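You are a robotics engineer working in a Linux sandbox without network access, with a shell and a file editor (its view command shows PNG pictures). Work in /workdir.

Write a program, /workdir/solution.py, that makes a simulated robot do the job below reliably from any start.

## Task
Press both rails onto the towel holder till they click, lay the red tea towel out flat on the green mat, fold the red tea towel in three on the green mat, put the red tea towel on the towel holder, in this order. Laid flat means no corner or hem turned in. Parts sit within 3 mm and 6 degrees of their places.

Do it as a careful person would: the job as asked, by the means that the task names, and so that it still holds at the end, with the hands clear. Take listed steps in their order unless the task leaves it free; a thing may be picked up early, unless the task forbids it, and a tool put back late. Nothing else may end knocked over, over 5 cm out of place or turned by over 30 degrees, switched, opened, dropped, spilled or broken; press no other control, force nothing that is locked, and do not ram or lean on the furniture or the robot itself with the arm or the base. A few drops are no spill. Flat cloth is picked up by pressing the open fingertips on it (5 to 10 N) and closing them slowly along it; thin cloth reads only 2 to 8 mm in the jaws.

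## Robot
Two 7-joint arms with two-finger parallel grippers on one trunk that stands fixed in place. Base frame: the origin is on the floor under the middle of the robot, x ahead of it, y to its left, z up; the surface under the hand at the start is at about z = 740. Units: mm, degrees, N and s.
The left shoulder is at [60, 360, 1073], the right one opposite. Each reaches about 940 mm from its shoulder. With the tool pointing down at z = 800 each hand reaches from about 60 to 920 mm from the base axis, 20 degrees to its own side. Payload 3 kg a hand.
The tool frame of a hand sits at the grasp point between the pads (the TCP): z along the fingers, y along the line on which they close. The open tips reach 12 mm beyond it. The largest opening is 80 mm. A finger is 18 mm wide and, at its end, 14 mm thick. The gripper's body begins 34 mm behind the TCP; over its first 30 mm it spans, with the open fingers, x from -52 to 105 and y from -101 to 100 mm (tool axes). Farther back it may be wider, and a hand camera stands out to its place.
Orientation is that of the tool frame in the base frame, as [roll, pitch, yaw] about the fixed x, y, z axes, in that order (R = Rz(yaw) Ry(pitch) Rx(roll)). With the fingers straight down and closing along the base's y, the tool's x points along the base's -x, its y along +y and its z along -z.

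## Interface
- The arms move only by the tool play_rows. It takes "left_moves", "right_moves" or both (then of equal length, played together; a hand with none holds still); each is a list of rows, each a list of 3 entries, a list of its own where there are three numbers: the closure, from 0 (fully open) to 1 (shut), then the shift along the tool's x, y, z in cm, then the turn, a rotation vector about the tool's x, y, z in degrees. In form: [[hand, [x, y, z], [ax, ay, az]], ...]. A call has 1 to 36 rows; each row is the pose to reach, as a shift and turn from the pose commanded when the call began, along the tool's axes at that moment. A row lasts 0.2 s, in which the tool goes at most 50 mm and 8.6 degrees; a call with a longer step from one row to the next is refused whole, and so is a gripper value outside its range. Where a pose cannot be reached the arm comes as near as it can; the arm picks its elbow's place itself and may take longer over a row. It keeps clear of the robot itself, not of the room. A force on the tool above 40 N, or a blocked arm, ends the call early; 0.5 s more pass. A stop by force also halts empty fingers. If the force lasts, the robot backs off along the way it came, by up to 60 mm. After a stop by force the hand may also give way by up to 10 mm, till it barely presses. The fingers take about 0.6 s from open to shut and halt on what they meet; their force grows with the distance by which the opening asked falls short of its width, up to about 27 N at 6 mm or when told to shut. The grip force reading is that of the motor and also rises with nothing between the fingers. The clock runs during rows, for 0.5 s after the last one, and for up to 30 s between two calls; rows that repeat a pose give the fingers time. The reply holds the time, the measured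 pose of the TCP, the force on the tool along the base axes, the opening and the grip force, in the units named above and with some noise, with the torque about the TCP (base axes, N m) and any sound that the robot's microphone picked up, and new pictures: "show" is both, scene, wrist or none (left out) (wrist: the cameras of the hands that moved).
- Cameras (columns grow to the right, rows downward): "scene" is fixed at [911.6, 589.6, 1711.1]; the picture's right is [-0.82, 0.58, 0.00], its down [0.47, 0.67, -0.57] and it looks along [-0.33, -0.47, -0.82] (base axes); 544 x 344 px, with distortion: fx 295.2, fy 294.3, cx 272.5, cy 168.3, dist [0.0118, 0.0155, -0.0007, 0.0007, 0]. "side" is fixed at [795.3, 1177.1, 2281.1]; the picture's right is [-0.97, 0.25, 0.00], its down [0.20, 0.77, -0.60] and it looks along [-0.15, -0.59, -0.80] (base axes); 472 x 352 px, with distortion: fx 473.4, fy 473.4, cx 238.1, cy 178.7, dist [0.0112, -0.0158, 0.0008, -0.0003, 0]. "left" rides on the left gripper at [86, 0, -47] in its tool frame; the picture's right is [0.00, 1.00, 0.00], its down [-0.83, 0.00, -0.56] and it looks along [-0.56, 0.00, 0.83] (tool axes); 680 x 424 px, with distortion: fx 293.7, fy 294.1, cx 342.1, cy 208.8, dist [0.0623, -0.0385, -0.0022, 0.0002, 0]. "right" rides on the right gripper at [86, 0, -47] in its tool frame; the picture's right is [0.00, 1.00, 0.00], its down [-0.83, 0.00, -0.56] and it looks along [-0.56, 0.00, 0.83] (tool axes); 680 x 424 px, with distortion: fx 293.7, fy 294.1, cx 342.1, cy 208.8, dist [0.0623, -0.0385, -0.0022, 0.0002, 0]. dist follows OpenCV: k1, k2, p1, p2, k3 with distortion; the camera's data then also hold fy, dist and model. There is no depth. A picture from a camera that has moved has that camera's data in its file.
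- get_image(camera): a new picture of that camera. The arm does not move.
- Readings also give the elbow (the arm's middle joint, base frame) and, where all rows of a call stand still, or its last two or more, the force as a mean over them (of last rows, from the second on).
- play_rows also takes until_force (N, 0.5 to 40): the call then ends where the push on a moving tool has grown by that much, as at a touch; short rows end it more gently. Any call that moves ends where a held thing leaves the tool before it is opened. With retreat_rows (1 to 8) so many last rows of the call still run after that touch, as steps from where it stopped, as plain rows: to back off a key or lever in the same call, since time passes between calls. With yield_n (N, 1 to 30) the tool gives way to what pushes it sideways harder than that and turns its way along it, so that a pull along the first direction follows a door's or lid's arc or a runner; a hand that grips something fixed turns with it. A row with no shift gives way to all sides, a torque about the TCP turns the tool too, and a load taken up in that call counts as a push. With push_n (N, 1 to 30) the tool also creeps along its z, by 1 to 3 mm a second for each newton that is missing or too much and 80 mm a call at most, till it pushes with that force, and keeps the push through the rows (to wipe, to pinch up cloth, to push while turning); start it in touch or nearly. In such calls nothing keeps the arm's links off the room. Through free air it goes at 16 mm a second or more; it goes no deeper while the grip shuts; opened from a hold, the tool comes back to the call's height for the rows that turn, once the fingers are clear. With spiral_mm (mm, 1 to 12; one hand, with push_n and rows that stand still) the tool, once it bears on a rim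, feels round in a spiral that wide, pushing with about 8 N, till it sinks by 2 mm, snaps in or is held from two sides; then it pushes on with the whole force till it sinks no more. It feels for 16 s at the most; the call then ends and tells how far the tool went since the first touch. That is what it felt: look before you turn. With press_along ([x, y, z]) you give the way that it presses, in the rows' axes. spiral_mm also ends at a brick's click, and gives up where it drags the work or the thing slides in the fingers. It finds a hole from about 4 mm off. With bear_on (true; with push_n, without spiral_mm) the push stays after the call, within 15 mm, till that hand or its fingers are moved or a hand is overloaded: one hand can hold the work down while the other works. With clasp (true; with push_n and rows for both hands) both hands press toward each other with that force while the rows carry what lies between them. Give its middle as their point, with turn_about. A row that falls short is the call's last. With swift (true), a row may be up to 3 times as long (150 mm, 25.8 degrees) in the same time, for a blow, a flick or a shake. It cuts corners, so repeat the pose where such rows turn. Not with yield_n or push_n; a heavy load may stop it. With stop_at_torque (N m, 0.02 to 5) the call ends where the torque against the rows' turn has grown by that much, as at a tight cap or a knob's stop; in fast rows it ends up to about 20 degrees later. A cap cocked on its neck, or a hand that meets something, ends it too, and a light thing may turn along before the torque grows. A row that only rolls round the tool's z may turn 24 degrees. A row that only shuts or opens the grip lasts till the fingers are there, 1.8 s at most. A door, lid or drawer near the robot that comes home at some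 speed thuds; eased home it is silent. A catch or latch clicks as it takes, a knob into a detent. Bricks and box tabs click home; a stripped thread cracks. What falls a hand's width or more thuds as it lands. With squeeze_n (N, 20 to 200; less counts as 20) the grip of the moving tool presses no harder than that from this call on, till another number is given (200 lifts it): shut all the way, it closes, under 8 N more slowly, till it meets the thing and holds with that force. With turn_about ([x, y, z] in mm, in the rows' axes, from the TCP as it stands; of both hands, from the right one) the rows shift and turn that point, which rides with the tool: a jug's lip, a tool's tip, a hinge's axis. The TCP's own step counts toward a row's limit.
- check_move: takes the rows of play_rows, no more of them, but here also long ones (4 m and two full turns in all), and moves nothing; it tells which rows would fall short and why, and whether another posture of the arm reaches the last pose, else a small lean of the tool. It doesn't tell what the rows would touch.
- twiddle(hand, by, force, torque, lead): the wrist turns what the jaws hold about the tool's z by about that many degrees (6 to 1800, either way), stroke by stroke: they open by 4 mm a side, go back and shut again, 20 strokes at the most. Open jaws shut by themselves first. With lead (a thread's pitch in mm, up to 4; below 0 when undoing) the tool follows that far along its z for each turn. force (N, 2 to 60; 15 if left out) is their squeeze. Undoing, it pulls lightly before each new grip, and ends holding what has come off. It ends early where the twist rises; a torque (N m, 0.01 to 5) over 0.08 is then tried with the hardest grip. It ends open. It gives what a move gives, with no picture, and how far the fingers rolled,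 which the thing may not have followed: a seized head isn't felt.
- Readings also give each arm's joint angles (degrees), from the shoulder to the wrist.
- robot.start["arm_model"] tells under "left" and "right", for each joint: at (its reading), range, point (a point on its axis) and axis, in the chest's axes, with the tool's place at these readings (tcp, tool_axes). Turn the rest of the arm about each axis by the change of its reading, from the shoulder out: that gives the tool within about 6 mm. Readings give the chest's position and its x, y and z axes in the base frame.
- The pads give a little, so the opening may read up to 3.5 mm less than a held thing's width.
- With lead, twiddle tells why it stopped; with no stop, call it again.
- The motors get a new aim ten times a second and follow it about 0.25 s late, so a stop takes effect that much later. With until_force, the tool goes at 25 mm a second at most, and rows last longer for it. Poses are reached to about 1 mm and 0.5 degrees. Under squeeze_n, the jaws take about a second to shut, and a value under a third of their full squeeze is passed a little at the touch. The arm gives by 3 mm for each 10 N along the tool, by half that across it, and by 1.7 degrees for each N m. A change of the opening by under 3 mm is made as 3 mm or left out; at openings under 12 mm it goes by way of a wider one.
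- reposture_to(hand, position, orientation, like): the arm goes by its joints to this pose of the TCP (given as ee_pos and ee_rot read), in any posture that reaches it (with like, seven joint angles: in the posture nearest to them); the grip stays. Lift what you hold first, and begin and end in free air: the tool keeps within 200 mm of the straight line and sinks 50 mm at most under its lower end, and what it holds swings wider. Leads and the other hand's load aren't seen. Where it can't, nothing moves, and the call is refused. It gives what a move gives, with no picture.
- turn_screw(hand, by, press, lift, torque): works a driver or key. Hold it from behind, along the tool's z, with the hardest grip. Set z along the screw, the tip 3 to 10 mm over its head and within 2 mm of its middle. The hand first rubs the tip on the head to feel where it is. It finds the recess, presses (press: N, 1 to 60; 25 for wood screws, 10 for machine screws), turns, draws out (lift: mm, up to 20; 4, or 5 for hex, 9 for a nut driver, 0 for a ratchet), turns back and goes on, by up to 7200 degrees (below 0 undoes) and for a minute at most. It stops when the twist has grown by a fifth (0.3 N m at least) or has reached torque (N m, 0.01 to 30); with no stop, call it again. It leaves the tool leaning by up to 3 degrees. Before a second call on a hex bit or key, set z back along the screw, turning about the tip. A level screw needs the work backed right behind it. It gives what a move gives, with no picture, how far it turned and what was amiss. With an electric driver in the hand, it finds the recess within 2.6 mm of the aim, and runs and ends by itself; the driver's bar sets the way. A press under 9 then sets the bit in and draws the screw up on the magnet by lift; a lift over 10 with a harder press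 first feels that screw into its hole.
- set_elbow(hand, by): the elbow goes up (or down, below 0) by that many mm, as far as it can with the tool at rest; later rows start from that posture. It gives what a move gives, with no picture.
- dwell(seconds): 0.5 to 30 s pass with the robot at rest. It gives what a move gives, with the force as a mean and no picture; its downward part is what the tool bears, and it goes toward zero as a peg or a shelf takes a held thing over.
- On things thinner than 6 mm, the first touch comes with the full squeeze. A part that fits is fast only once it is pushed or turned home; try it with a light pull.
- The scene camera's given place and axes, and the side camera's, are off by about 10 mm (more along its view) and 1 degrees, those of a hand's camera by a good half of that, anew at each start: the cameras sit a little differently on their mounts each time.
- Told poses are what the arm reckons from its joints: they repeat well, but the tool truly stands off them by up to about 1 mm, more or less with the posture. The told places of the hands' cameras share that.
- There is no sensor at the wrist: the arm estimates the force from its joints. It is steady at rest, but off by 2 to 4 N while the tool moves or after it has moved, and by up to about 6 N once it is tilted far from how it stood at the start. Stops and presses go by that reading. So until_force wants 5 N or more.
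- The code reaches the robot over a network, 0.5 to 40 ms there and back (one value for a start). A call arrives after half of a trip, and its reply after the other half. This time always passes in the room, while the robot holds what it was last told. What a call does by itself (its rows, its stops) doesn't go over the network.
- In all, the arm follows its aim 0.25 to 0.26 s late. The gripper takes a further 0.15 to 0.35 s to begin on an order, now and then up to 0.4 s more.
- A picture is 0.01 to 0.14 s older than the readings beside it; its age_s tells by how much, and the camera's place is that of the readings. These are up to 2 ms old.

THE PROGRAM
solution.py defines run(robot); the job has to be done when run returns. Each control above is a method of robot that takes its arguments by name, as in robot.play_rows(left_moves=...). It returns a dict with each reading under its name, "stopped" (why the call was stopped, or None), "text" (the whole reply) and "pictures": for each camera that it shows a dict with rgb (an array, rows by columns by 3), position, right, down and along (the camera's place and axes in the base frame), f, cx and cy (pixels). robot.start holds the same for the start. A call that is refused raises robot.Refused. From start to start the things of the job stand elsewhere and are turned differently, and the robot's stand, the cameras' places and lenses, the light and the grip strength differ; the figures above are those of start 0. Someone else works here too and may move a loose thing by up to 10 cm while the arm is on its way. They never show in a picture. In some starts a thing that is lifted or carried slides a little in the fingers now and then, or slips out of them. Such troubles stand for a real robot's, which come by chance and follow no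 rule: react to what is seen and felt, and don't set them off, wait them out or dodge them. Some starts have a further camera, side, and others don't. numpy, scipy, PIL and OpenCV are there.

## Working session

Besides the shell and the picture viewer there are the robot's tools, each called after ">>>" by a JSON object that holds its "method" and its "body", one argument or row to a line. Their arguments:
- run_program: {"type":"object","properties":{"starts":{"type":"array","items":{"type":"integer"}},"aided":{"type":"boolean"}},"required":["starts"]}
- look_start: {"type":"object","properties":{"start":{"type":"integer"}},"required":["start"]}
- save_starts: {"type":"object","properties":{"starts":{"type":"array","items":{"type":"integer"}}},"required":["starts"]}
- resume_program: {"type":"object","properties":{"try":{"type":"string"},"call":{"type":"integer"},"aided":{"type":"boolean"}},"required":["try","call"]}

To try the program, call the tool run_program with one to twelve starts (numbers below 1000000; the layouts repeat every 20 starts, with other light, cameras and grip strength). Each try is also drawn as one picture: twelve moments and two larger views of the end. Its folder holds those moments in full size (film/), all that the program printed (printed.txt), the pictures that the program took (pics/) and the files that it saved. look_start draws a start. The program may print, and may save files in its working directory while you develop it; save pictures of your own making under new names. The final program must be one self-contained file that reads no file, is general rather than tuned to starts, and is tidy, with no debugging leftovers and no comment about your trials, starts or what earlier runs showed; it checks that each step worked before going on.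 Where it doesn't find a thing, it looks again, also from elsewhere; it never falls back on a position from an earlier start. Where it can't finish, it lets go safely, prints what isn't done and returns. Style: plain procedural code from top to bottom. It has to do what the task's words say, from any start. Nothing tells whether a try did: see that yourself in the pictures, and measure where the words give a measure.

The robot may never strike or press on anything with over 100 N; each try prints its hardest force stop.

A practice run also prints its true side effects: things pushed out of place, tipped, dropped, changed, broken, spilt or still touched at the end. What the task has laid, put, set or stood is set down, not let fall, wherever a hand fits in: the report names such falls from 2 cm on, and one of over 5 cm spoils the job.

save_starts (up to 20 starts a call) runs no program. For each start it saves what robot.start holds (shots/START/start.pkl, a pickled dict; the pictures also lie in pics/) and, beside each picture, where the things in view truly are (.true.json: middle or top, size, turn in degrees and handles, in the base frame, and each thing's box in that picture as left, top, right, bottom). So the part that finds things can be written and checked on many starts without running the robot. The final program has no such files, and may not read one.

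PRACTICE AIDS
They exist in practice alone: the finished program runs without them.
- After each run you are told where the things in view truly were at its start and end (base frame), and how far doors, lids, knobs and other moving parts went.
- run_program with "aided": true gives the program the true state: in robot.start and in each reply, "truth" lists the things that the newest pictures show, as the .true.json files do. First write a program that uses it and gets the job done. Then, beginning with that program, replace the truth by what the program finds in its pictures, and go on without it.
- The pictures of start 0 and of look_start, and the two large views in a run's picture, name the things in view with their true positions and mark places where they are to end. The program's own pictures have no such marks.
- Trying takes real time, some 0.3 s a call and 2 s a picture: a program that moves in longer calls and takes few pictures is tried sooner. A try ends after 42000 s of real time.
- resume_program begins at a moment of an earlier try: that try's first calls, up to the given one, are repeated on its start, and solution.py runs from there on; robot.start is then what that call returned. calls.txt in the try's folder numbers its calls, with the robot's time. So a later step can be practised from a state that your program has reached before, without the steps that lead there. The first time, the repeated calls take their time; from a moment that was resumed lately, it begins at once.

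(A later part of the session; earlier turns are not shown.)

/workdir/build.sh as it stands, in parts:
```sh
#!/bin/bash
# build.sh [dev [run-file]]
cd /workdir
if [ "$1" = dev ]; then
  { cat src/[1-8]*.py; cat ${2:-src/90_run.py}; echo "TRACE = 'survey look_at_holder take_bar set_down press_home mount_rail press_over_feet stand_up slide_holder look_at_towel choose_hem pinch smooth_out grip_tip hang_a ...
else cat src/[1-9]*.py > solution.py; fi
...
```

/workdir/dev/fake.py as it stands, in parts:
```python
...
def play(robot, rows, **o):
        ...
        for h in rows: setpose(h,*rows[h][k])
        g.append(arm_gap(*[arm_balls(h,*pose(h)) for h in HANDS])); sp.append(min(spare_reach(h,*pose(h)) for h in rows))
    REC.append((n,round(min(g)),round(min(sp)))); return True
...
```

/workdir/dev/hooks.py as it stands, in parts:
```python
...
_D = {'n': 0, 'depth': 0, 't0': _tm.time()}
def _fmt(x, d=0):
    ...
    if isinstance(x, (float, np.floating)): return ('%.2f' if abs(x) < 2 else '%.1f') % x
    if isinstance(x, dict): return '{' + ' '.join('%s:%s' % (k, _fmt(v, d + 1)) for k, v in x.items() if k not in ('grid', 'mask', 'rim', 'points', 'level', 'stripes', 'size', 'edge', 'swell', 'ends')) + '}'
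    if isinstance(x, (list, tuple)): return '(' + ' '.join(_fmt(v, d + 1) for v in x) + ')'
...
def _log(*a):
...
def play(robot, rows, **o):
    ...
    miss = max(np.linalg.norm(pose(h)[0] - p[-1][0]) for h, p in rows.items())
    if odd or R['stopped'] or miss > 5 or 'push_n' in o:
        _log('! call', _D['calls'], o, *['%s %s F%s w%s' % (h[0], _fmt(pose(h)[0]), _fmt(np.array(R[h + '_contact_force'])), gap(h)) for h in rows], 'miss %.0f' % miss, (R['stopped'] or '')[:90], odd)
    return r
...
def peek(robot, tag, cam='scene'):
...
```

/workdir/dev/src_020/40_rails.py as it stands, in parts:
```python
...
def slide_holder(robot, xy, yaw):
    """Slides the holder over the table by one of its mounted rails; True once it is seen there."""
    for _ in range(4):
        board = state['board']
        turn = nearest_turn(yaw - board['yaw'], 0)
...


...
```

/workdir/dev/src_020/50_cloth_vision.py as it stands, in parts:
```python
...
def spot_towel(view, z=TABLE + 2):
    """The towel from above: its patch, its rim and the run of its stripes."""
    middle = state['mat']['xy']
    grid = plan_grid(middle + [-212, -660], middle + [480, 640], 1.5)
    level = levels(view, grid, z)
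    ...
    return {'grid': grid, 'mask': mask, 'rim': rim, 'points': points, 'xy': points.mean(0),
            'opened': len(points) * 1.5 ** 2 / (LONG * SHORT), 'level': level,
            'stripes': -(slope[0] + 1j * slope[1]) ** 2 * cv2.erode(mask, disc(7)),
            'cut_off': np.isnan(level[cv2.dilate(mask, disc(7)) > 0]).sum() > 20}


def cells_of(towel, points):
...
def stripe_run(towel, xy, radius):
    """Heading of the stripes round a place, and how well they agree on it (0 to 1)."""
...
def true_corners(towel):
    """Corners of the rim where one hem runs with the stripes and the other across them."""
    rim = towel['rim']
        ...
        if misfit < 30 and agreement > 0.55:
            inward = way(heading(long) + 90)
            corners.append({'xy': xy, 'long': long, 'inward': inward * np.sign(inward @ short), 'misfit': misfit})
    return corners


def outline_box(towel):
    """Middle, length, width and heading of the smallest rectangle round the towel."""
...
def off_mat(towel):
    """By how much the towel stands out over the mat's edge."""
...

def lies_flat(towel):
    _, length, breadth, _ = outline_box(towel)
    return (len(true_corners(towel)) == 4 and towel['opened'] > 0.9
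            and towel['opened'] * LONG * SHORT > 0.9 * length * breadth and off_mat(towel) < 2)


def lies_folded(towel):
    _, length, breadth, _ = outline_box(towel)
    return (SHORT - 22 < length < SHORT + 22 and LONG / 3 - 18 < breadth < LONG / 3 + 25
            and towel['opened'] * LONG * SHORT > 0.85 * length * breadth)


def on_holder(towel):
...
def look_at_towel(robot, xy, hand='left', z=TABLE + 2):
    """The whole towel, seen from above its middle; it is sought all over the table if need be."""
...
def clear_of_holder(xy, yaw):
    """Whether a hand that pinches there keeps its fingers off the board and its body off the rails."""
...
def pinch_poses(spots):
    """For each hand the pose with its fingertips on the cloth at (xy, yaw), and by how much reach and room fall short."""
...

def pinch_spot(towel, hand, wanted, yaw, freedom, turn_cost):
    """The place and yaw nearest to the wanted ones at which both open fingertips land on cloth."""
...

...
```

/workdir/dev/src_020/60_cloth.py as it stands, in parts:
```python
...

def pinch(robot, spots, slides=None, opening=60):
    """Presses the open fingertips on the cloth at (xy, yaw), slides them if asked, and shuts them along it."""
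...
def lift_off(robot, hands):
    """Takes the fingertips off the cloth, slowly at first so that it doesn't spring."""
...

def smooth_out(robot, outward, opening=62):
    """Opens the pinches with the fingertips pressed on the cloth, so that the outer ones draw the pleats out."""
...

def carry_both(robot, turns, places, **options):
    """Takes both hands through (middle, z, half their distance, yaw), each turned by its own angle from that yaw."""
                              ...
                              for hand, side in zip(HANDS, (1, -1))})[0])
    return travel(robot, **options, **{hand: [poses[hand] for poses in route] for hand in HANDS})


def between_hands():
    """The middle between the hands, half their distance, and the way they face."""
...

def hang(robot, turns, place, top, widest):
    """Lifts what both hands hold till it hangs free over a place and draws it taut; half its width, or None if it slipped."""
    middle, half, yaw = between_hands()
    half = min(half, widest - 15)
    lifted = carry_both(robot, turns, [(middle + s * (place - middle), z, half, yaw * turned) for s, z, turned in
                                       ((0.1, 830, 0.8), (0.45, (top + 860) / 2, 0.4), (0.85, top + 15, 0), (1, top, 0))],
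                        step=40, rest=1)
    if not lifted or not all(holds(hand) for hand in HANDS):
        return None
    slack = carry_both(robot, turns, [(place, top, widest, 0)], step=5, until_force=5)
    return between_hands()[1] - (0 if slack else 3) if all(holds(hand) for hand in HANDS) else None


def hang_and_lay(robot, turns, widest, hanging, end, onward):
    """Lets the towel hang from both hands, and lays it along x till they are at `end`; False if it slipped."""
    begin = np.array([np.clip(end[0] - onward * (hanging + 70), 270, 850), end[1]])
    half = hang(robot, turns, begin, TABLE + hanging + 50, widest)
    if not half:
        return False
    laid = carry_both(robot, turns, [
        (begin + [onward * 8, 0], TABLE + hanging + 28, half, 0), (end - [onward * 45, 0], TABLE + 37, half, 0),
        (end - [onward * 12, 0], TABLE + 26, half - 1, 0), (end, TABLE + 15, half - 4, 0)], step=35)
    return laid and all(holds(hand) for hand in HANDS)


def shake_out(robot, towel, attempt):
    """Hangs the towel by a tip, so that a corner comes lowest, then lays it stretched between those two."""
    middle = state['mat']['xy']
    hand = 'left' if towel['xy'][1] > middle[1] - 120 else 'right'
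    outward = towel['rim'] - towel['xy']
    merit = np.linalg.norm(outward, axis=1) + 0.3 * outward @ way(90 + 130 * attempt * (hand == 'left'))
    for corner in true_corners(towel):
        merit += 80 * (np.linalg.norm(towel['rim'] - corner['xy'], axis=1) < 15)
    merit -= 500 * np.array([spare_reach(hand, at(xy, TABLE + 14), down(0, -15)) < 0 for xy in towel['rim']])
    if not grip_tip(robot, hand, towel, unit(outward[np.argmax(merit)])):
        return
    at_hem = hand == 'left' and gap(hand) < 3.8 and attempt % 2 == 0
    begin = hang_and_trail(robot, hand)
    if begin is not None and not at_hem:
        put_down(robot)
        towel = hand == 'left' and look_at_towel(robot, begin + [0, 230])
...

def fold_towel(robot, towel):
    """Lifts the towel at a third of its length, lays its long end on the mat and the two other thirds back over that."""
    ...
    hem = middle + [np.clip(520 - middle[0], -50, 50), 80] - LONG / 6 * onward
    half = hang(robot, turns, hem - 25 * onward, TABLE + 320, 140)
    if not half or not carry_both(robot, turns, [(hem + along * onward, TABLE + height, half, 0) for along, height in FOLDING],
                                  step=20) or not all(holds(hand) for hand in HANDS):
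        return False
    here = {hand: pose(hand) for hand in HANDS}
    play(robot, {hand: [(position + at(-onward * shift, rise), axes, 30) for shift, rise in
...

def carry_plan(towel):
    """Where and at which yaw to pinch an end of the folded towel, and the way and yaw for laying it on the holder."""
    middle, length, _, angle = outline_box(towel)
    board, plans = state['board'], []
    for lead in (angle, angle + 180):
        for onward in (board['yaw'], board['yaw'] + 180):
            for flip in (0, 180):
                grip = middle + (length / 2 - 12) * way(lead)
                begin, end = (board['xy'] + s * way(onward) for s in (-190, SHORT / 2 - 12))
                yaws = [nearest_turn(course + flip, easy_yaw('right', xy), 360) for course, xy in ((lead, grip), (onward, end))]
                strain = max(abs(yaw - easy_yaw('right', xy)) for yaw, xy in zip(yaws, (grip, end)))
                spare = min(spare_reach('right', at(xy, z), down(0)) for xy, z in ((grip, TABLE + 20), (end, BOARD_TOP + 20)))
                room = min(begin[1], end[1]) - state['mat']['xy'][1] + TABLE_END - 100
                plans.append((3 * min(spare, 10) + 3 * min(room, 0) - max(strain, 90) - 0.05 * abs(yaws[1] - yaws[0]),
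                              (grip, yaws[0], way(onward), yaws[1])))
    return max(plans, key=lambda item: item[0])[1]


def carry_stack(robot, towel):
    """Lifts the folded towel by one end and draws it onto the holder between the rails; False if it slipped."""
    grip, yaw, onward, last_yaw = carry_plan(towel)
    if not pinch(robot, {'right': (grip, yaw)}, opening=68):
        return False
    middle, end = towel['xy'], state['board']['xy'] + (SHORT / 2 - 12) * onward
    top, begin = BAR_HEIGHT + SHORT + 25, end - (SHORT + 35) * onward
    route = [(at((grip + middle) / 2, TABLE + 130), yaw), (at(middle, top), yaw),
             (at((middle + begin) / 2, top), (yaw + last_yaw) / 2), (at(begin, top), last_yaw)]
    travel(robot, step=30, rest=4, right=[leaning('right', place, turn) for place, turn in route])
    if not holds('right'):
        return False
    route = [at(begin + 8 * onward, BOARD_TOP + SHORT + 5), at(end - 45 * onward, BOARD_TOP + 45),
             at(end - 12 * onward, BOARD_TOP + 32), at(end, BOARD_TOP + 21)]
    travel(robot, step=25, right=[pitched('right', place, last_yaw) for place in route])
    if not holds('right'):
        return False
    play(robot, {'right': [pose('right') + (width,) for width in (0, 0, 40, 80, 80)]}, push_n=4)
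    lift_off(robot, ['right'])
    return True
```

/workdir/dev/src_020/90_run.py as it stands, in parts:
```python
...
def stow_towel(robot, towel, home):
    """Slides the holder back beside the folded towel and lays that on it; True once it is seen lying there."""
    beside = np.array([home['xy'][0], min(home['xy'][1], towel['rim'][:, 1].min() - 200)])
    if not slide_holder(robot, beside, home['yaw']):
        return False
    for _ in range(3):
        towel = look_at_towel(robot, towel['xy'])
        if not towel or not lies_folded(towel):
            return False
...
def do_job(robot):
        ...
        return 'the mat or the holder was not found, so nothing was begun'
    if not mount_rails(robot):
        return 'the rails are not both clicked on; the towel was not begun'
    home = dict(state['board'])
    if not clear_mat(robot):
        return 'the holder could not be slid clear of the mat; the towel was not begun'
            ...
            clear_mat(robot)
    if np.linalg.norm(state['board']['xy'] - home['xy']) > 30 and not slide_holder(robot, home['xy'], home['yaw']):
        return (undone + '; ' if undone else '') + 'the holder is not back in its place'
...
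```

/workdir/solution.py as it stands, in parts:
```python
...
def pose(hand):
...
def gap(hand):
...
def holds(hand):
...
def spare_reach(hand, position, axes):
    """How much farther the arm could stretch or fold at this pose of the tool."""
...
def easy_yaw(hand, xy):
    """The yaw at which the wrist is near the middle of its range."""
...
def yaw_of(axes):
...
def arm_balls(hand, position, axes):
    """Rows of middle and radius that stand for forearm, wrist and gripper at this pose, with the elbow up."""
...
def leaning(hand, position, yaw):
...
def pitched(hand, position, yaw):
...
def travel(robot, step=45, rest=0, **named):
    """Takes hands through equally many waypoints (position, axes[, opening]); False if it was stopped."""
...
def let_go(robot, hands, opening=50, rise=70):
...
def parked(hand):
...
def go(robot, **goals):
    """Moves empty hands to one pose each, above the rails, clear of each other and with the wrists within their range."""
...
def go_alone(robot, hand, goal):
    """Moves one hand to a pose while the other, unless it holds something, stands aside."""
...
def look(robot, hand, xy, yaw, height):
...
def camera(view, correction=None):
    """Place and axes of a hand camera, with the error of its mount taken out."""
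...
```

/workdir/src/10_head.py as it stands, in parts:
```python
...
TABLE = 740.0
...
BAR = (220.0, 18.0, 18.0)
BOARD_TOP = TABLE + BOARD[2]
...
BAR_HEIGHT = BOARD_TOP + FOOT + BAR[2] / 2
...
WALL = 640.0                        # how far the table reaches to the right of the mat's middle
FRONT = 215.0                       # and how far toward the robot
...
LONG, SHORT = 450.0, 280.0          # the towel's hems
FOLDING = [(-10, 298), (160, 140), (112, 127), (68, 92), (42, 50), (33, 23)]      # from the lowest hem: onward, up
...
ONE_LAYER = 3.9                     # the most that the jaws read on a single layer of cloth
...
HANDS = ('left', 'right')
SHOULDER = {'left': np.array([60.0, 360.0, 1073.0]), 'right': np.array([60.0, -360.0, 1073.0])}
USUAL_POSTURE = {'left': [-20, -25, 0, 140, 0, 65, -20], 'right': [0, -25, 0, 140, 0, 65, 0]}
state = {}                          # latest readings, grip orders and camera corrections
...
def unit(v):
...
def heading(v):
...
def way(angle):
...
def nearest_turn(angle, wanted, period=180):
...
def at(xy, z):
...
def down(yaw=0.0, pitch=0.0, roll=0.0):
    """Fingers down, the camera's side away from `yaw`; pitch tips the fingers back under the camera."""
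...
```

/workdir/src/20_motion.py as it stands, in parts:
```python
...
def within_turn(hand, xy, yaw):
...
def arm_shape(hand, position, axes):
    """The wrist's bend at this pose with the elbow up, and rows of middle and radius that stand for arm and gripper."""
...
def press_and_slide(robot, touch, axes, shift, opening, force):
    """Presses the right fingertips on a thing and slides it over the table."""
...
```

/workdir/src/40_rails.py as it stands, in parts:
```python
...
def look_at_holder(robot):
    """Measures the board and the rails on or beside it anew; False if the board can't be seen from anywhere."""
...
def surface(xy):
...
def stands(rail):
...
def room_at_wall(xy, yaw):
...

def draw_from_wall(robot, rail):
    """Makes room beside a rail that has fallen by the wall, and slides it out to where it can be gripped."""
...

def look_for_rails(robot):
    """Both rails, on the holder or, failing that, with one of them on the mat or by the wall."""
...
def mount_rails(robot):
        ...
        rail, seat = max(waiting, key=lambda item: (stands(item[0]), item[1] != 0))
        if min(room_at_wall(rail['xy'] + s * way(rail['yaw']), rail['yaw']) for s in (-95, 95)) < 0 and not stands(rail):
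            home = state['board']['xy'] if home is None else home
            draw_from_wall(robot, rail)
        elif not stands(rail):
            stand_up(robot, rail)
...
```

```bash
cd /workdir && python3 - <<'EOF'
def sub(path, old, new, count=1):
    s=open(path).read(); assert old in s, (path, old[:60]); open(path,'w').write(s.replace(old,new,count))
def cut(path, start, end, new):
    s=open(path).read(); a=s.index(start); b=s.index(end,a) if end else len(s); open(path,'w').write(s[:a]+new+s[b:])
R='src/40_rails.py'
cut(R,"def draw_from_wall(","def look_for_rails(",'''def draw_from_wall(robot, rail, distance):
    """Makes room beside a rail that has fallen by the wall, and slides it out to where it can be gripped."""
    board = state['board']['xy']
    if surface(rail['xy']) == TABLE:
        slide_holder(robot, np.array([board[0], max(board[1], state['mat']['xy'][1] - WALL + 430)]))
    if room_at_wall(rail['xy'], -90) > -8:
        press_and_slide(robot, at(rail['xy'], surface(rail['xy']) + BAR[2] + 13), down(-90, -12), distance * way(90), 14, 6)


''')
sub(R,'''        if min(room_at_wall(rail['xy'] + s * way(rail['yaw']), rail['yaw']) for s in (-95, 95)) < 0 and not stands(rail):
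            home = state['board']['xy'] if home is None else home
            draw_from_wall(robot, rail)
''','''        room = min(room_at_wall(rail['xy'] + along * way(rail['yaw']), nearest_turn(rail['yaw'], easy_yaw('right', rail['xy'])))
                   for along in (-95, 95))
        if not stands(rail) and room < 0:
            home = state['board']['xy'] if home is None else home
            draw_from_wall(robot, rail, 25 - room)
''')

V='src/50_cloth_vision.py'
sub(V,"middle + [-212, -660]","middle + [3 - FRONT, -660]")
sub(V,"'level': level,\n","'level': level, 'paleness': blue - red_blue,\n")
sub(V,'''    """Corners of the rim where one hem runs with the stripes and the other across them."""''',
'''    """Corners of the rim where one hem runs with the stripes and the other across them, the squarest first.

    `long` and `inward` lead along these two hems, and `white` tells the long hem that has a stripe on it from the other.
    """''')
sub(V,'''            inward = way(heading(long) + 90)
            corners.append({'xy': xy, 'long': long, 'inward': inward * np.sign(inward @ short), 'misfit': misfit})
    return corners
''','''            inward = way(heading(long) + 90) * np.sign(way(heading(long) + 90) @ short)
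            edge = xy + np.arange(2, 7)[:, None, None] * inward + np.arange(10, 36, 3)[:, None] * long
            corners.append({'xy': xy, 'long': long, 'inward': inward, 'misfit': misfit,
                            'white': towel['paleness'][cells_of(towel, edge)].mean(1).max() > 0.5})
    return sorted(corners, key=lambda corner: corner['misfit'])
''')
cut(V,"def lies_flat(","def lies_folded(",'''def lies_flat(towel):
    """Whether all four corners show, each hem has its full length, and all of it is on the mat."""
    corners = [corner['xy'] for corner in true_corners(towel)]
    spans = sorted(np.linalg.norm(a - b) for a, b in itertools.combinations(corners, 2))
    return (len(corners) == 4 and spans[0] > SHORT - 24 and spans[2] > LONG - 18 and towel['opened'] > 0.92
            and off_mat(towel) < 2)


''')
cut(V,"def pinch_spot(",None,'''def pinch_spot(towel, hand, wanted, yaw, freedom=0):
    """The place and yaw nearest to the wanted ones at which both open fingertips land on cloth."""
    near = towel['points'][np.linalg.norm(towel['points'] - wanted, axis=1) < 130][::3]
    best = None
    for turn in np.arange(-freedom, freedom + 1, 15):
        tips = np.array([a * way(yaw + turn) + b * way(yaw + turn + 90) for a in (-7, 7) for b in (-37, -31, 0, 31, 37)])
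        fits = towel['mask'][cells_of(towel, near[:, None] + tips)].all(1) & clear_of_holder(near, yaw + turn)
        costs = np.where(fits, np.linalg.norm(near - wanted, axis=1) + 0.08 * abs(turn), np.inf)
        if fits.any() and (best is None or costs.min() < best[0]):
            spot = near[costs.argmin()], yaw + turn
            if within_turn(hand, *spot) and pinch_poses({hand: spot})[1] < 13:
                best = costs.min(), spot
    return best and best[1]


def corner_spot(towel, hand, corner, astray=15):
    """The pinch that gathers the short hem at a corner, with the long hem leading away from the camera."""
    wanted = corner['xy'] + 10 * corner['long'] + 41 * corner['inward']
    spot = pinch_spot(towel, hand, wanted, heading(corner['long']))
    return spot if spot and np.linalg.norm(spot[0] - wanted) < astray else None


def trailing_way(hand, corner):
    """1 or -1: the way along x in which a hand lays the towel from this corner with the same face up."""
    return -np.sign(corner['inward'] @ way(heading(corner['long']) + 90)) * (1 if hand == 'left' else -1)


def hem_ends(towel, corners, side):
    """The left and right end of the near (-1) or far (1) long hem of a towel that lies about along y.

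    An end is a true corner if one shows there, else the outermost point, described like one.
    """
    along = way(nearest_turn(stripe_run(towel, towel['xy'], LONG)[0], 90))
    outward = side * way(heading(along) - 90)
    ends = []
    for way_out in (along, -along):
        tip = towel['rim'][np.argmax(towel['rim'] @ (way_out + 1.5 * outward))]
        fitting = [corner for corner in corners if corner['long'] @ way_out < -0.85 and corner['inward'] @ outward < -0.85
                   and np.linalg.norm(corner['xy'] - tip) < 110]
        ends.append(fitting[0] if fitting else {'xy': tip, 'long': -way_out, 'inward': -outward, 'misfit': 60})
    return ends


def choose_hem(towel, last_way):
    """Pinches at both ends of the long hem that is fitter to lay the towel from, and the way for it; None if neither is."""
    corners, choices = true_corners(towel), []
    for side in (-1, 1):
        ends = hem_ends(towel, corners, side)
        span, misfit = np.linalg.norm(ends[0]['xy'] - ends[1]['xy']), ends[0]['misfit'] + ends[1]['misfit']
        square = abs(heading(ends[0]['xy'] - ends[1]['xy']) - 90) < 60
        if square and (towel['opened'] > 0.7 and span > 0.7 * LONG or misfit < 45 and span > 0.9 * LONG):
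            spots = {hand: corner_spot(towel, hand, end, 70) for hand, end in zip(HANDS, ends)}
            if all(spots.values()) and pinch_poses(spots)[1] < 20:
                choices.append((min(span, LONG - 10) - 0.7 * misfit - 25 * (side == last_way) - 6 * side, spots, side))
    return max(choices, key=lambda choice: choice[0])[1:] if choices else None


def fold_pinches(towel):
    """Pairs of pinches at both long hems, a third of the way along them, the easiest first."""
    corners = true_corners(towel)
    hems, choices = [hem_ends(towel, corners, side) for side in (-1, 1)], []
    for share in (1 / 3, 2 / 3):
        near, far = (left['xy'] + share * (right['xy'] - left['xy']) for left, right in hems)
        across = unit(far - near)
        for order in (1, -1):
            spots = {hand: pinch_spot(towel, hand, xy + 10 * way_in, heading(way_in))
                     for hand, (xy, way_in) in zip(HANDS[::order], ((near, across), (far, -across)))}
            if all(spots.values()):
                choices.append((pinch_poses(spots)[1] + order * (near[1] + far[1]) / 200, spots))
    return [spots for _, spots in sorted(choices, key=lambda choice: choice[0])]


''')

C='src/60_cloth.py'
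cut(C,"def pinch(robot","def smooth_out(",'''def pinch(robot, spots, opening=60):
    """Presses the open fingertips on the cloth at (xy, yaw) and shuts them along it."""
    poses, _ = pinch_poses(spots)
    farthest = max(touch[0] for touch, _ in poses.values())
    above = {hand: (touch + [0, 0, 45 if touch[0] < farthest - 100 else 95], axes, opening)
             for hand, (touch, axes) in poses.items()}
    if not (go(robot, **above) if len(above) == 2 else go_alone(robot, *next(iter(above.items())))):
        return False
    for rise in (40, 24):
        routes = {hand: [(touch + [0, 0, rise], axes)] for hand, (touch, axes) in poses.items()}
    if not travel(robot, **{hand: [(touch + [0, 0, rise], axes) for rise in (30, 18, 8, 0)]
                            for hand, (touch, axes) in poses.items()}):
        return False
    play(robot, {hand: [pose(hand) + (width,) for width in (opening, opening, opening, opening, 0, 0)] for hand in spots},
         push_n=8)
    travel(robot, rest=1, **{hand: [(pose(hand)[0] + [0, 0, 12], pose(hand)[1])] for hand in spots})
    return holds(*spots)


''')
sub(C,'''    for rise in (40, 24):
        routes = {hand: [(touch + [0, 0, rise], axes)] for hand, (touch, axes) in poses.items()}
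''','')
cut(C,"def smooth_out(","def carry_both(",'''def smooth_out(robot, hands, toward, opening=62):
    """Opens the pinches with the fingertips pressed on the cloth, so that the outer ones draw the pleats out."""
    rows = {}
    for hand in hands:
        position, axes = pose(hand)
        slide = (opening / 2 + 6) * at(way(nearest_turn(yaw_of(axes) + 90, heading(toward))), 0)
        rows[hand] = [(position + s * slide, axes, width * opening) for s, width in
                      ((0, 0), (0, 0.25), (0.25, 0.5), (0.5, 0.75), (0.75, 1), (1, 1), (1, 1), (1, 1))]
    play(robot, rows, push_n=5)
    lift_off(robot, hands)


def put_down(robot):
    """Lowers whatever cloth is still held to the table, away from its edge and from the holder, and opens both hands."""
    high = [hand for hand in HANDS if holds(hand) and pose(hand)[0][2] > surface(pose(hand)[0][:2]) + 45]
    if high:
        middle = state['mat']['xy']
        places = np.array([pose(hand)[0] for hand in high])
        shift = np.array([np.clip(middle[0] + 20, 500, 640) - places[:, 0].mean(), max(middle[1] - 150 - places[:, 1].min(), 0), 0])
        for hand in HANDS:
            if hand not in high and not holds(hand):
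                go(robot, **{hand: parked(hand)})
        for step in (40, 20):
            routes = {hand: [leaning(hand, place + shift, yaw_of(pose(hand)[1])),
                             pitched(hand, at(place + shift, TABLE + 28), yaw_of(pose(hand)[1]))]
                      for hand, place in zip(high, places)}
            if max(pose(hand)[0][2] for hand in high) > TABLE + 45:
                travel(robot, step=step, **routes)
                places = np.array([pose(hand)[0] for hand in high])
                shift = np.array([40, 0, 0])
    shut = [hand for hand in HANDS if state['opening'][hand] == 0]
    if shut:
        let_go(robot, shut, 60)


def grip_tip(robot, hand, towel, toward):
    """Pinches the part of the towel that stands out farthest that way."""
    for attempt in range(3):
        tip = towel['points'][np.argmax(towel['points'] @ toward)]
        inward = unit(towel['points'][np.linalg.norm(towel['points'] - tip, axis=1) < 60].mean(0) - tip)
        spot = pinch_spot(towel, hand, tip + (10 + 25 * attempt) * inward, easy_yaw(hand, tip), 75)
        if not spot:
            break
        if pinch(robot, {hand: spot}, opening=60 + 6 * attempt):
            return True
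        let_go(robot, [hand], 60)
        towel = spot_towel(look(robot, hand, tip + 60 * inward, 0, 400))
        if not towel:
            break
    return False


def grip_corner(robot, hand, towel, corners):
    """Pinches the first of these corners that proves a single layer and returns it; the last one tried stays held."""
    spots = [(corner, corner_spot(towel, hand, corner)) for corner in corners]
    for corner, spot in [(corner, spot) for corner, spot in spots if spot][:2]:
        if state['opening'][hand] == 0:
            let_go(robot, [hand], 60)
        if pinch(robot, {hand: spot}) and gap(hand) < ONE_LAYER:
            return corner
    return None


def hang_and_trail(robot, hand):
    """Lets the towel hang from one hand, then lays it in a band along the mat; returns where the band begins."""
    middle = state['mat']['xy']
    side = 1 if hand == 'left' else -1
    begin = np.array([np.clip(middle[0] - 20, 470, 570), middle[1] / 2 - 60 if hand == 'left' else 170])
    position, axes = pose(hand)
    high, low = at(begin, 1275), at(begin + [0, side * (510 if hand == 'left' else 290)], 775)
    lifted = at(position, 1050) + 0.3 * at(begin - position[:2], 0)
    route = [(position + [0, 0, 60], axes), leaning(hand, lifted, easy_yaw(hand, lifted)), leaning(hand, high, 0)]
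    if travel(robot, rest=3, **{hand: route}) and holds(hand) and travel(robot, **{hand: [pitched(hand, low, 0)]}):
        return begin if holds(hand) else None
    return None


''')
sub(C,'''    return travel(robot, **options, **{hand: [poses[hand] for poses in route] for hand in HANDS})
''','''    if not travel(robot, **options, **{hand: [poses[hand] for poses in route] for hand in HANDS}):
        return False
    return holds(*HANDS) and all(np.linalg.norm(pose(hand)[0] - route[-1][hand][0]) < 25 for hand in HANDS)
''')
cut(C,"def hang(robot","def fold_towel(",'''def hang(robot, turns, place, top, widest):
    """Lifts what both hands hold till it hangs free over a place and draws it taut; half its width, or None if it slipped."""
    middle, half, yaw = between_hands()
    half = min(half, widest - 15)
    if not carry_both(robot, turns, [(middle + s * (place - middle), z, half, yaw * turned) for s, z, turned in
                                     ((0.1, 830, 0.8), (0.45, (top + 860) / 2, 0.4), (0.85, top + 15, 0), (1, top, 0))],
                      step=40, rest=1):
        return None
    slack = carry_both(robot, turns, [(place, top, widest, 0)], step=5, until_force=5)
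    return between_hands()[1] - (0 if slack else 3) if holds(*HANDS) else None


def hang_and_lay(robot, turns, widest, hanging, end, onward):
    """Lets the towel hang from both hands and lays it along x till they are at `end`, or as far on as it needs."""
    begin = np.array([np.clip(end[0] - onward * (hanging + 50), max(350, state['mat']['xy'][0] - FRONT + 10), 850), end[1]])
    end = begin + [onward * (hanging + 50), 0] if onward > 0 else end
    half = hang(robot, turns, begin, TABLE + hanging + 55, widest)
    return bool(half) and carry_both(robot, turns, [
        (begin + [onward * 12, 0], TABLE + hanging + 14, half, 0), (end - [onward * 45, 0], TABLE + 37, half, 0),
        (end - [onward * 12, 0], TABLE + 26, half - 1, 0), (end, TABLE + 15, half - 2, 0)], step=35)


def lay_flat(robot, onward):
    """Lays the towel on the mat from the long hem whose corners the hands hold."""
    middle = state['mat']['xy']
    end = middle + [onward * 70 + np.clip((520 - middle[0]) / 8, -10, 10), 4]
    if hang_and_lay(robot, CAMERAS_OUT, LONG / 2 - 8, 222, end, onward):
        smooth_out(robot, HANDS, onward * way(0))


def take_anywhere(robot, towel, attempt):
    """Pinches a tip of the towel, on another side from one attempt to the next; returns the hand, or None."""
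    hand = 'left' if towel['xy'][1] > state['mat']['xy'][1] - 120 else 'right'
    outward = towel['rim'] - towel['xy']
    merit = np.linalg.norm(outward, axis=1) * (attempt % 3 < 2) + 0.3 * outward @ way(90 + 130 * attempt * (hand == 'left'))
    merit -= 500 * np.array([spare_reach(hand, at(xy, TABLE + 14), down(0, -15)) < 0 for xy in towel['rim']])
    return hand if grip_tip(robot, hand, towel, unit(outward[np.argmax(merit)])) else None


def take_other_end(robot, first, xy):
    """With the left hand at one corner, the right one takes the other corner of that long hem, if it shows.

    Returns the towel as seen, and that corner if it is held.
    """
    towel = spot_towel(look(robot, 'right', xy, 0, 400))
    held = pose('left')[0][:2]
    mates = [corner for corner in (true_corners(towel) if towel else []) if corner['white'] == first['white']
             and unit(held - corner['xy']) @ corner['long'] > 0.9 and 320 < np.linalg.norm(held - corner['xy']) < 480]
    return towel, grip_corner(robot, 'right', towel, mates)


def open_out(robot, towel, attempt):
    """Works toward holding both corners of a long hem and lays the towel from them; returns the way of that, or 0.

    Hung by any part and trailed, the towel tends to show a corner. Held there and at the far end, it hangs
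    folded on its diagonal, and laid down like that it shows the two other corners.
    """
    first = attempt % 3 < 2 and grip_corner(robot, 'left', towel, true_corners(towel))
    hand = 'left' if holds('left') else take_anywhere(robot, towel, attempt)
    begin = hang_and_trail(robot, hand) if hand else None
    if begin is None or not first:
        return 0
    towel, second = take_other_end(robot, first, begin + [0, 110])
    if not second:
        if not towel or not holds('right') and not grip_tip(robot, 'right', towel, way(-90)):
            return 0
        middle, onward = state['mat']['xy'], -trailing_way('left', first)
        end = np.array([max(middle[0] - 150, 420) if onward < 0 else middle[0] + 100, middle[1] / 2 + 40])
        turns = dict(CAMERAS_OUT, right=nearest_turn(yaw_of(pose('right')[1]) - between_hands()[2], 60, 360))
        if not hang_and_lay(robot, turns, 240, 245, end, onward):
            return 0
        let_go(robot, ['right'], 60)
        _, second = take_other_end(robot, first, np.array([pose('left')[0][0] - 130 * onward, end[1] - 70]))
    if not second:
        return 0
    onward = min(trailing_way('left', first), trailing_way('right', second))
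    lay_flat(robot, onward)
    return onward


def spread_towel(robot, xy):
    """Works the towel till it lies flat on the mat; returns how it lies then."""
    last_way, attempts, lays = 0, 0, 0
    for _ in range(20):
        towel = look_at_towel(robot, xy)
        if not towel or lies_flat(towel):
            return towel
        hem = choose_hem(towel, last_way) if lays < 4 else None
        if hem:
            spots, last_way = hem
            lays += 1
            if pinch(robot, spots):
                lay_flat(robot, last_way)
        else:
            last_way, lays = open_out(robot, towel, attempts), 0
            attempts = 0 if last_way else attempts + 1
        put_down(robot)
        xy = state['mat']['xy'] + [20, 20 if last_way else 150]
    return None


''')
cut(C,"def fold_towel(","    middle = state['mat']['xy']\n    hem = middle",'''def fold_towel(robot, towel, attempt):
    """Lifts the towel at a third of its length, lays its long end on the mat and the two other thirds back over that."""
    choices = fold_pinches(towel)
    if not choices or not pinch(robot, choices[attempt % len(choices)]):
        return False
    held, _, facing = between_hands()
    onward = -np.sign((towel['xy'] - held) @ way(facing)) * way(0)
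''')
sub(C,'''    half = hang(robot, turns, hem - 25 * onward, TABLE + 320, 140)
    if not half or not carry_both(robot, turns, [(hem + along * onward, TABLE + height, half, 0) for along, height in FOLDING],
                                  step=20) or not all(holds(hand) for hand in HANDS):
        return False
''','''    half = hang(robot, CAMERAS_OUT, hem - 25 * onward, TABLE + 320, SHORT / 2)
    if not half or not carry_both(robot, CAMERAS_OUT, [(hem + along * onward, TABLE + height, half, 0)
                                                       for along, height in FOLDING], step=20):
        return False
''')
cut(C,"def carry_plan(",None,'''def carry_plan(towel):
    """Where and at which yaw to pinch near an end of the folded towel, and the way and yaw for laying it on the holder."""
    middle, length, _, angle = outline_box(towel)
    board, plans = state['board'], []
    for lead, onward, flip in itertools.product((angle, angle + 180), (board['yaw'], board['yaw'] + 180), (-90, 90)):
        grip = middle + (length / 2 - 50) * way(lead)
        begin, end = (board['xy'] + s * way(onward) for s in (-190, 90))
        yaws = [nearest_turn(course + flip, easy_yaw('right', xy), 360) for course, xy in ((lead, grip), (onward, end))]
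        strain = max(abs(yaw - easy_yaw('right', xy)) for yaw, xy in zip(yaws, (grip, end)))
        spare = min(spare_reach('right', at(xy, z), down(0)) for xy, z in
                    ((grip, TABLE + 20), (begin, BOARD_TOP + 250), (end, BOARD_TOP + 20)))
        room = min(room_at_wall(xy, yaws[1]) for xy in (begin, end)) - 20
        plans.append((min(spare, 10) + 3 * min(room, 0) - max(strain, 90) - 0.05 * abs(yaws[1] - yaws[0]),
                      (grip, yaws[0], way(onward), yaws[1])))
    return max(plans, key=lambda item: item[0])[1]


def carry_stack(robot, towel):
    """Lifts the folded towel near one end and draws it onto the holder between the rails; False if it slipped."""
    grip, yaw, onward, last_yaw = carry_plan(towel)
    if not pinch(robot, {'right': (grip, yaw)}, opening=72):
        return False
    middle, end = towel['xy'], state['board']['xy'] + 52 * onward
    top, begin = BAR_HEIGHT + 245, end - 240 * onward
    route = [(at((grip + middle) / 2, TABLE + 110), yaw), (at(middle, top), yaw),
             (at((middle + begin) / 2, top), (yaw + last_yaw) / 2), (at(begin, top), last_yaw)]
    if not travel(robot, step=30, rest=4, right=[leaning('right', place, turn) for place, turn in route]) or not holds('right'):
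        return False
    route = [at(begin + 10 * onward, BOARD_TOP + 215), at(end - 45 * onward, BOARD_TOP + 50),
             at(end - 12 * onward, BOARD_TOP + 34), at(end, BOARD_TOP + 22)]
    if not travel(robot, step=25, right=[(place, down(last_yaw, 10)) for place in route]) or not holds('right'):
        return False
    smooth_out(robot, ['right'], onward, 72)
    return True


''')
sub('src/10_head.py',"SHOULDER = ","CAMERAS_OUT = {'left': -90, 'right': 90}      # yaws of two hands that hold cloth side by side\nSHOULDER = ")
U='src/90_run.py'
sub(U,'''    beside = np.array([home['xy'][0], min(home['xy'][1], towel['rim'][:, 1].min() - 200)])
    if not slide_holder(robot, beside, home['yaw']):''','''    if not slide_holder(robot, np.array([home[0], min(home[1], towel['rim'][:, 1].min() - 200)])):''')
sub(U,"towel = look_at_towel(robot, towel['xy'])\n        if not towel or not","towel = look_at_towel(robot, towel['xy'], 'right')\n        if not towel or not")
sub(U,'''    if not mount_rails(robot):
        return 'the rails are not both clicked on; the towel was not begun'
    home = dict(state['board'])
''','''    home = mount_rails(robot)
    if home is None:
        return 'the rails are not both clicked on; the towel was not begun'
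''')
sub(U,"    for _ in range(4):\n        towel = spread","    for attempt in range(5):\n        towel = spread")
sub(U,"fold_towel(robot, towel)","fold_towel(robot, towel, attempt)")
sub(U,"""np.linalg.norm(state['board']['xy'] - home['xy']) > 30 and not slide_holder(robot, home['xy'], home['yaw'])""","""np.linalg.norm(state['board']['xy'] - home) > 35 and not slide_holder(robot, home)""")
sub('dev/fake.py',"arm_balls(h,*pose(h))","arm_shape(h,*pose(h))[1]")
sub('build.sh',"TRACE = 'survey look_at_holder take_bar set_down press_home mount_rail press_over_feet stand_up slide_holder look_at_towel choose_hem pinch smooth_out grip_tip hang_and_trail hang hang_and_lay shake_out lay_by_hem fold_towel","TRACE = 'survey look_at_holder take_bar mount_rail stand_up draw_from_wall slide_holder look_at_towel choose_hem pinch grip_tip grip_corner take_other_end hang_and_trail hang hang_and_lay open_out lay_flat fold_towel")
K='dev/hooks.py'
sub(K,"    if odd or R['stopped'] or miss > 5 or 'push_n' in o:","""    with open('joints.txt', 'a') as f:
        for h in rows: f.write('%d %s %s yaw %d tilt %d q %s elbow %s w %s\\n' % (_D['calls'], h[0], np.round(pose(h)[0]).astype(int).tolist(), yaw_of(pose(h)[1]), np.degrees(np.arccos(min(-pose(h)[1][2, 2], 1))), np.round(R[h + '_joint angles']).astype(int).tolist(), np.round(R[h + '_elbow']).astype(int).tolist(), gap(h)))
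    if odd or R['stopped'] or miss > 14 or 'push_n' in o:""")
sub(K,"'stripes', 'size'","'stripes', 'paleness', 'size'")
open(K,'a').write('''_unroll = unroll
def unroll(robot, hand):
    before = state['readings'][hand + '_joint angles']; r = _unroll(robot, hand)
    if r: _D['calls'] = _D.get('calls', 0) + 1
    if r or abs(before[4]) > 115: _log('! unroll', hand, r, before, state['readings'][hand + '_joint angles'])
    return r
''')
EOF
cat > /tmp/body.py <<'EOF'
def trial(robot):
    towel = look_at_towel(robot, np.array([594., -19]), 'right')
    _log('box', outline_box(towel), state['board'], carry_plan(towel))
    _so = smooth_out
    def so(*a):
        peek(robot, 'before release'); _so(*a)
    globals()['smooth_out'] = so
    carry_stack(robot, towel)
    put_down(robot)
    look_at_holder(robot)
    towel = look_at_towel(robot, state['board']['xy'], 'right', BOARD_TOP + 6)
    _log('box', outline_box(towel), lies_folded(towel), on_holder(towel))
    peek(robot, 'end')
EOF
grep -n "photo" runs/018_start14/log.txt | head -8 | cut -c1-120; grep -o "_D\['calls'\] = [0-9]*" runs/021_start14/solution.py | head -2; head -20 runs/021_start14/log.txt | cut -c1-200
```

```text
1: 253.8    0 photo v01 left call 116 0.98 [[763, 105, 741], [493, 92, 741], [510, -350, 741], [783, -335, 744]]
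15: 289.2  231   photo v02 left call 128 0.35 [[665, -161, 741], [669, 109, 741], [543, 125, 744], [518, -151, 746]]
22: 292.2  240     photo v03 right call 130 0.35 [[665, -161, 741], [669, 109, 741], [543, 125, 744], [518, -151, 746]]
25: 306.5  292     photo v04 right call 138 0.35 [[665, -161, 741], [669, 109, 741], [543, 125, 744], [518, -151, 746]]
29: 310.3  302   photo v05 left call 140 0.35 [[665, -161, 741], [669, 109, 741], [543, 125, 744], [518, -151, 746]]
41: 343.4  715   photo v06 right call 152 0.32 [[564, -418, 757], [781, -480, 755], [847, -386, 756], [598, -291, 768]]
_D['calls'] = 140
_D['calls'] = 
 310.3    0 > look_at_towel ([594.0, -19.0] right)
 313.9   16   photo v01 right call 142 0.35 [[665, -161, 741], [669, 109, 741], [543, 125, 744], [518, -151, 746]]
 313.9   16 < look_at_towel {xy:[594.3, -18.8] opened:0.32 cut_off:False} w 13.8 14.0
 313.9   16 box [594.29858398 -19.92855835] 284.2274169921875 150.29234313964844 -91.46031188964844 variant 0
 324.2  116 ! call 145 {'push_n': 8} r [593.1, -111.3, 755.8] F[-1.1, 0.9, 7.9] w7.0 miss 1  []
 326.2  142 peek p01 lifted call 147 w 13.8 6.8 0.21 [[655, -92, 815], [670, 68, 741], [540, 80, 744], [523, -85, 846]]
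 326.2  144 peek p02 lifted call 148 w 13.8 6.8 0.21 [[655, -92, 815], [670, 68, 741], [540, 80, 744], [523, -85, 846]]
 328.6  171 peek p03 hanging call 150 w 13.8 6.8 0.06 [[658, -14, 981], [652, -2, 807], [524, 26, 822], [525, 1, 1009]]
```

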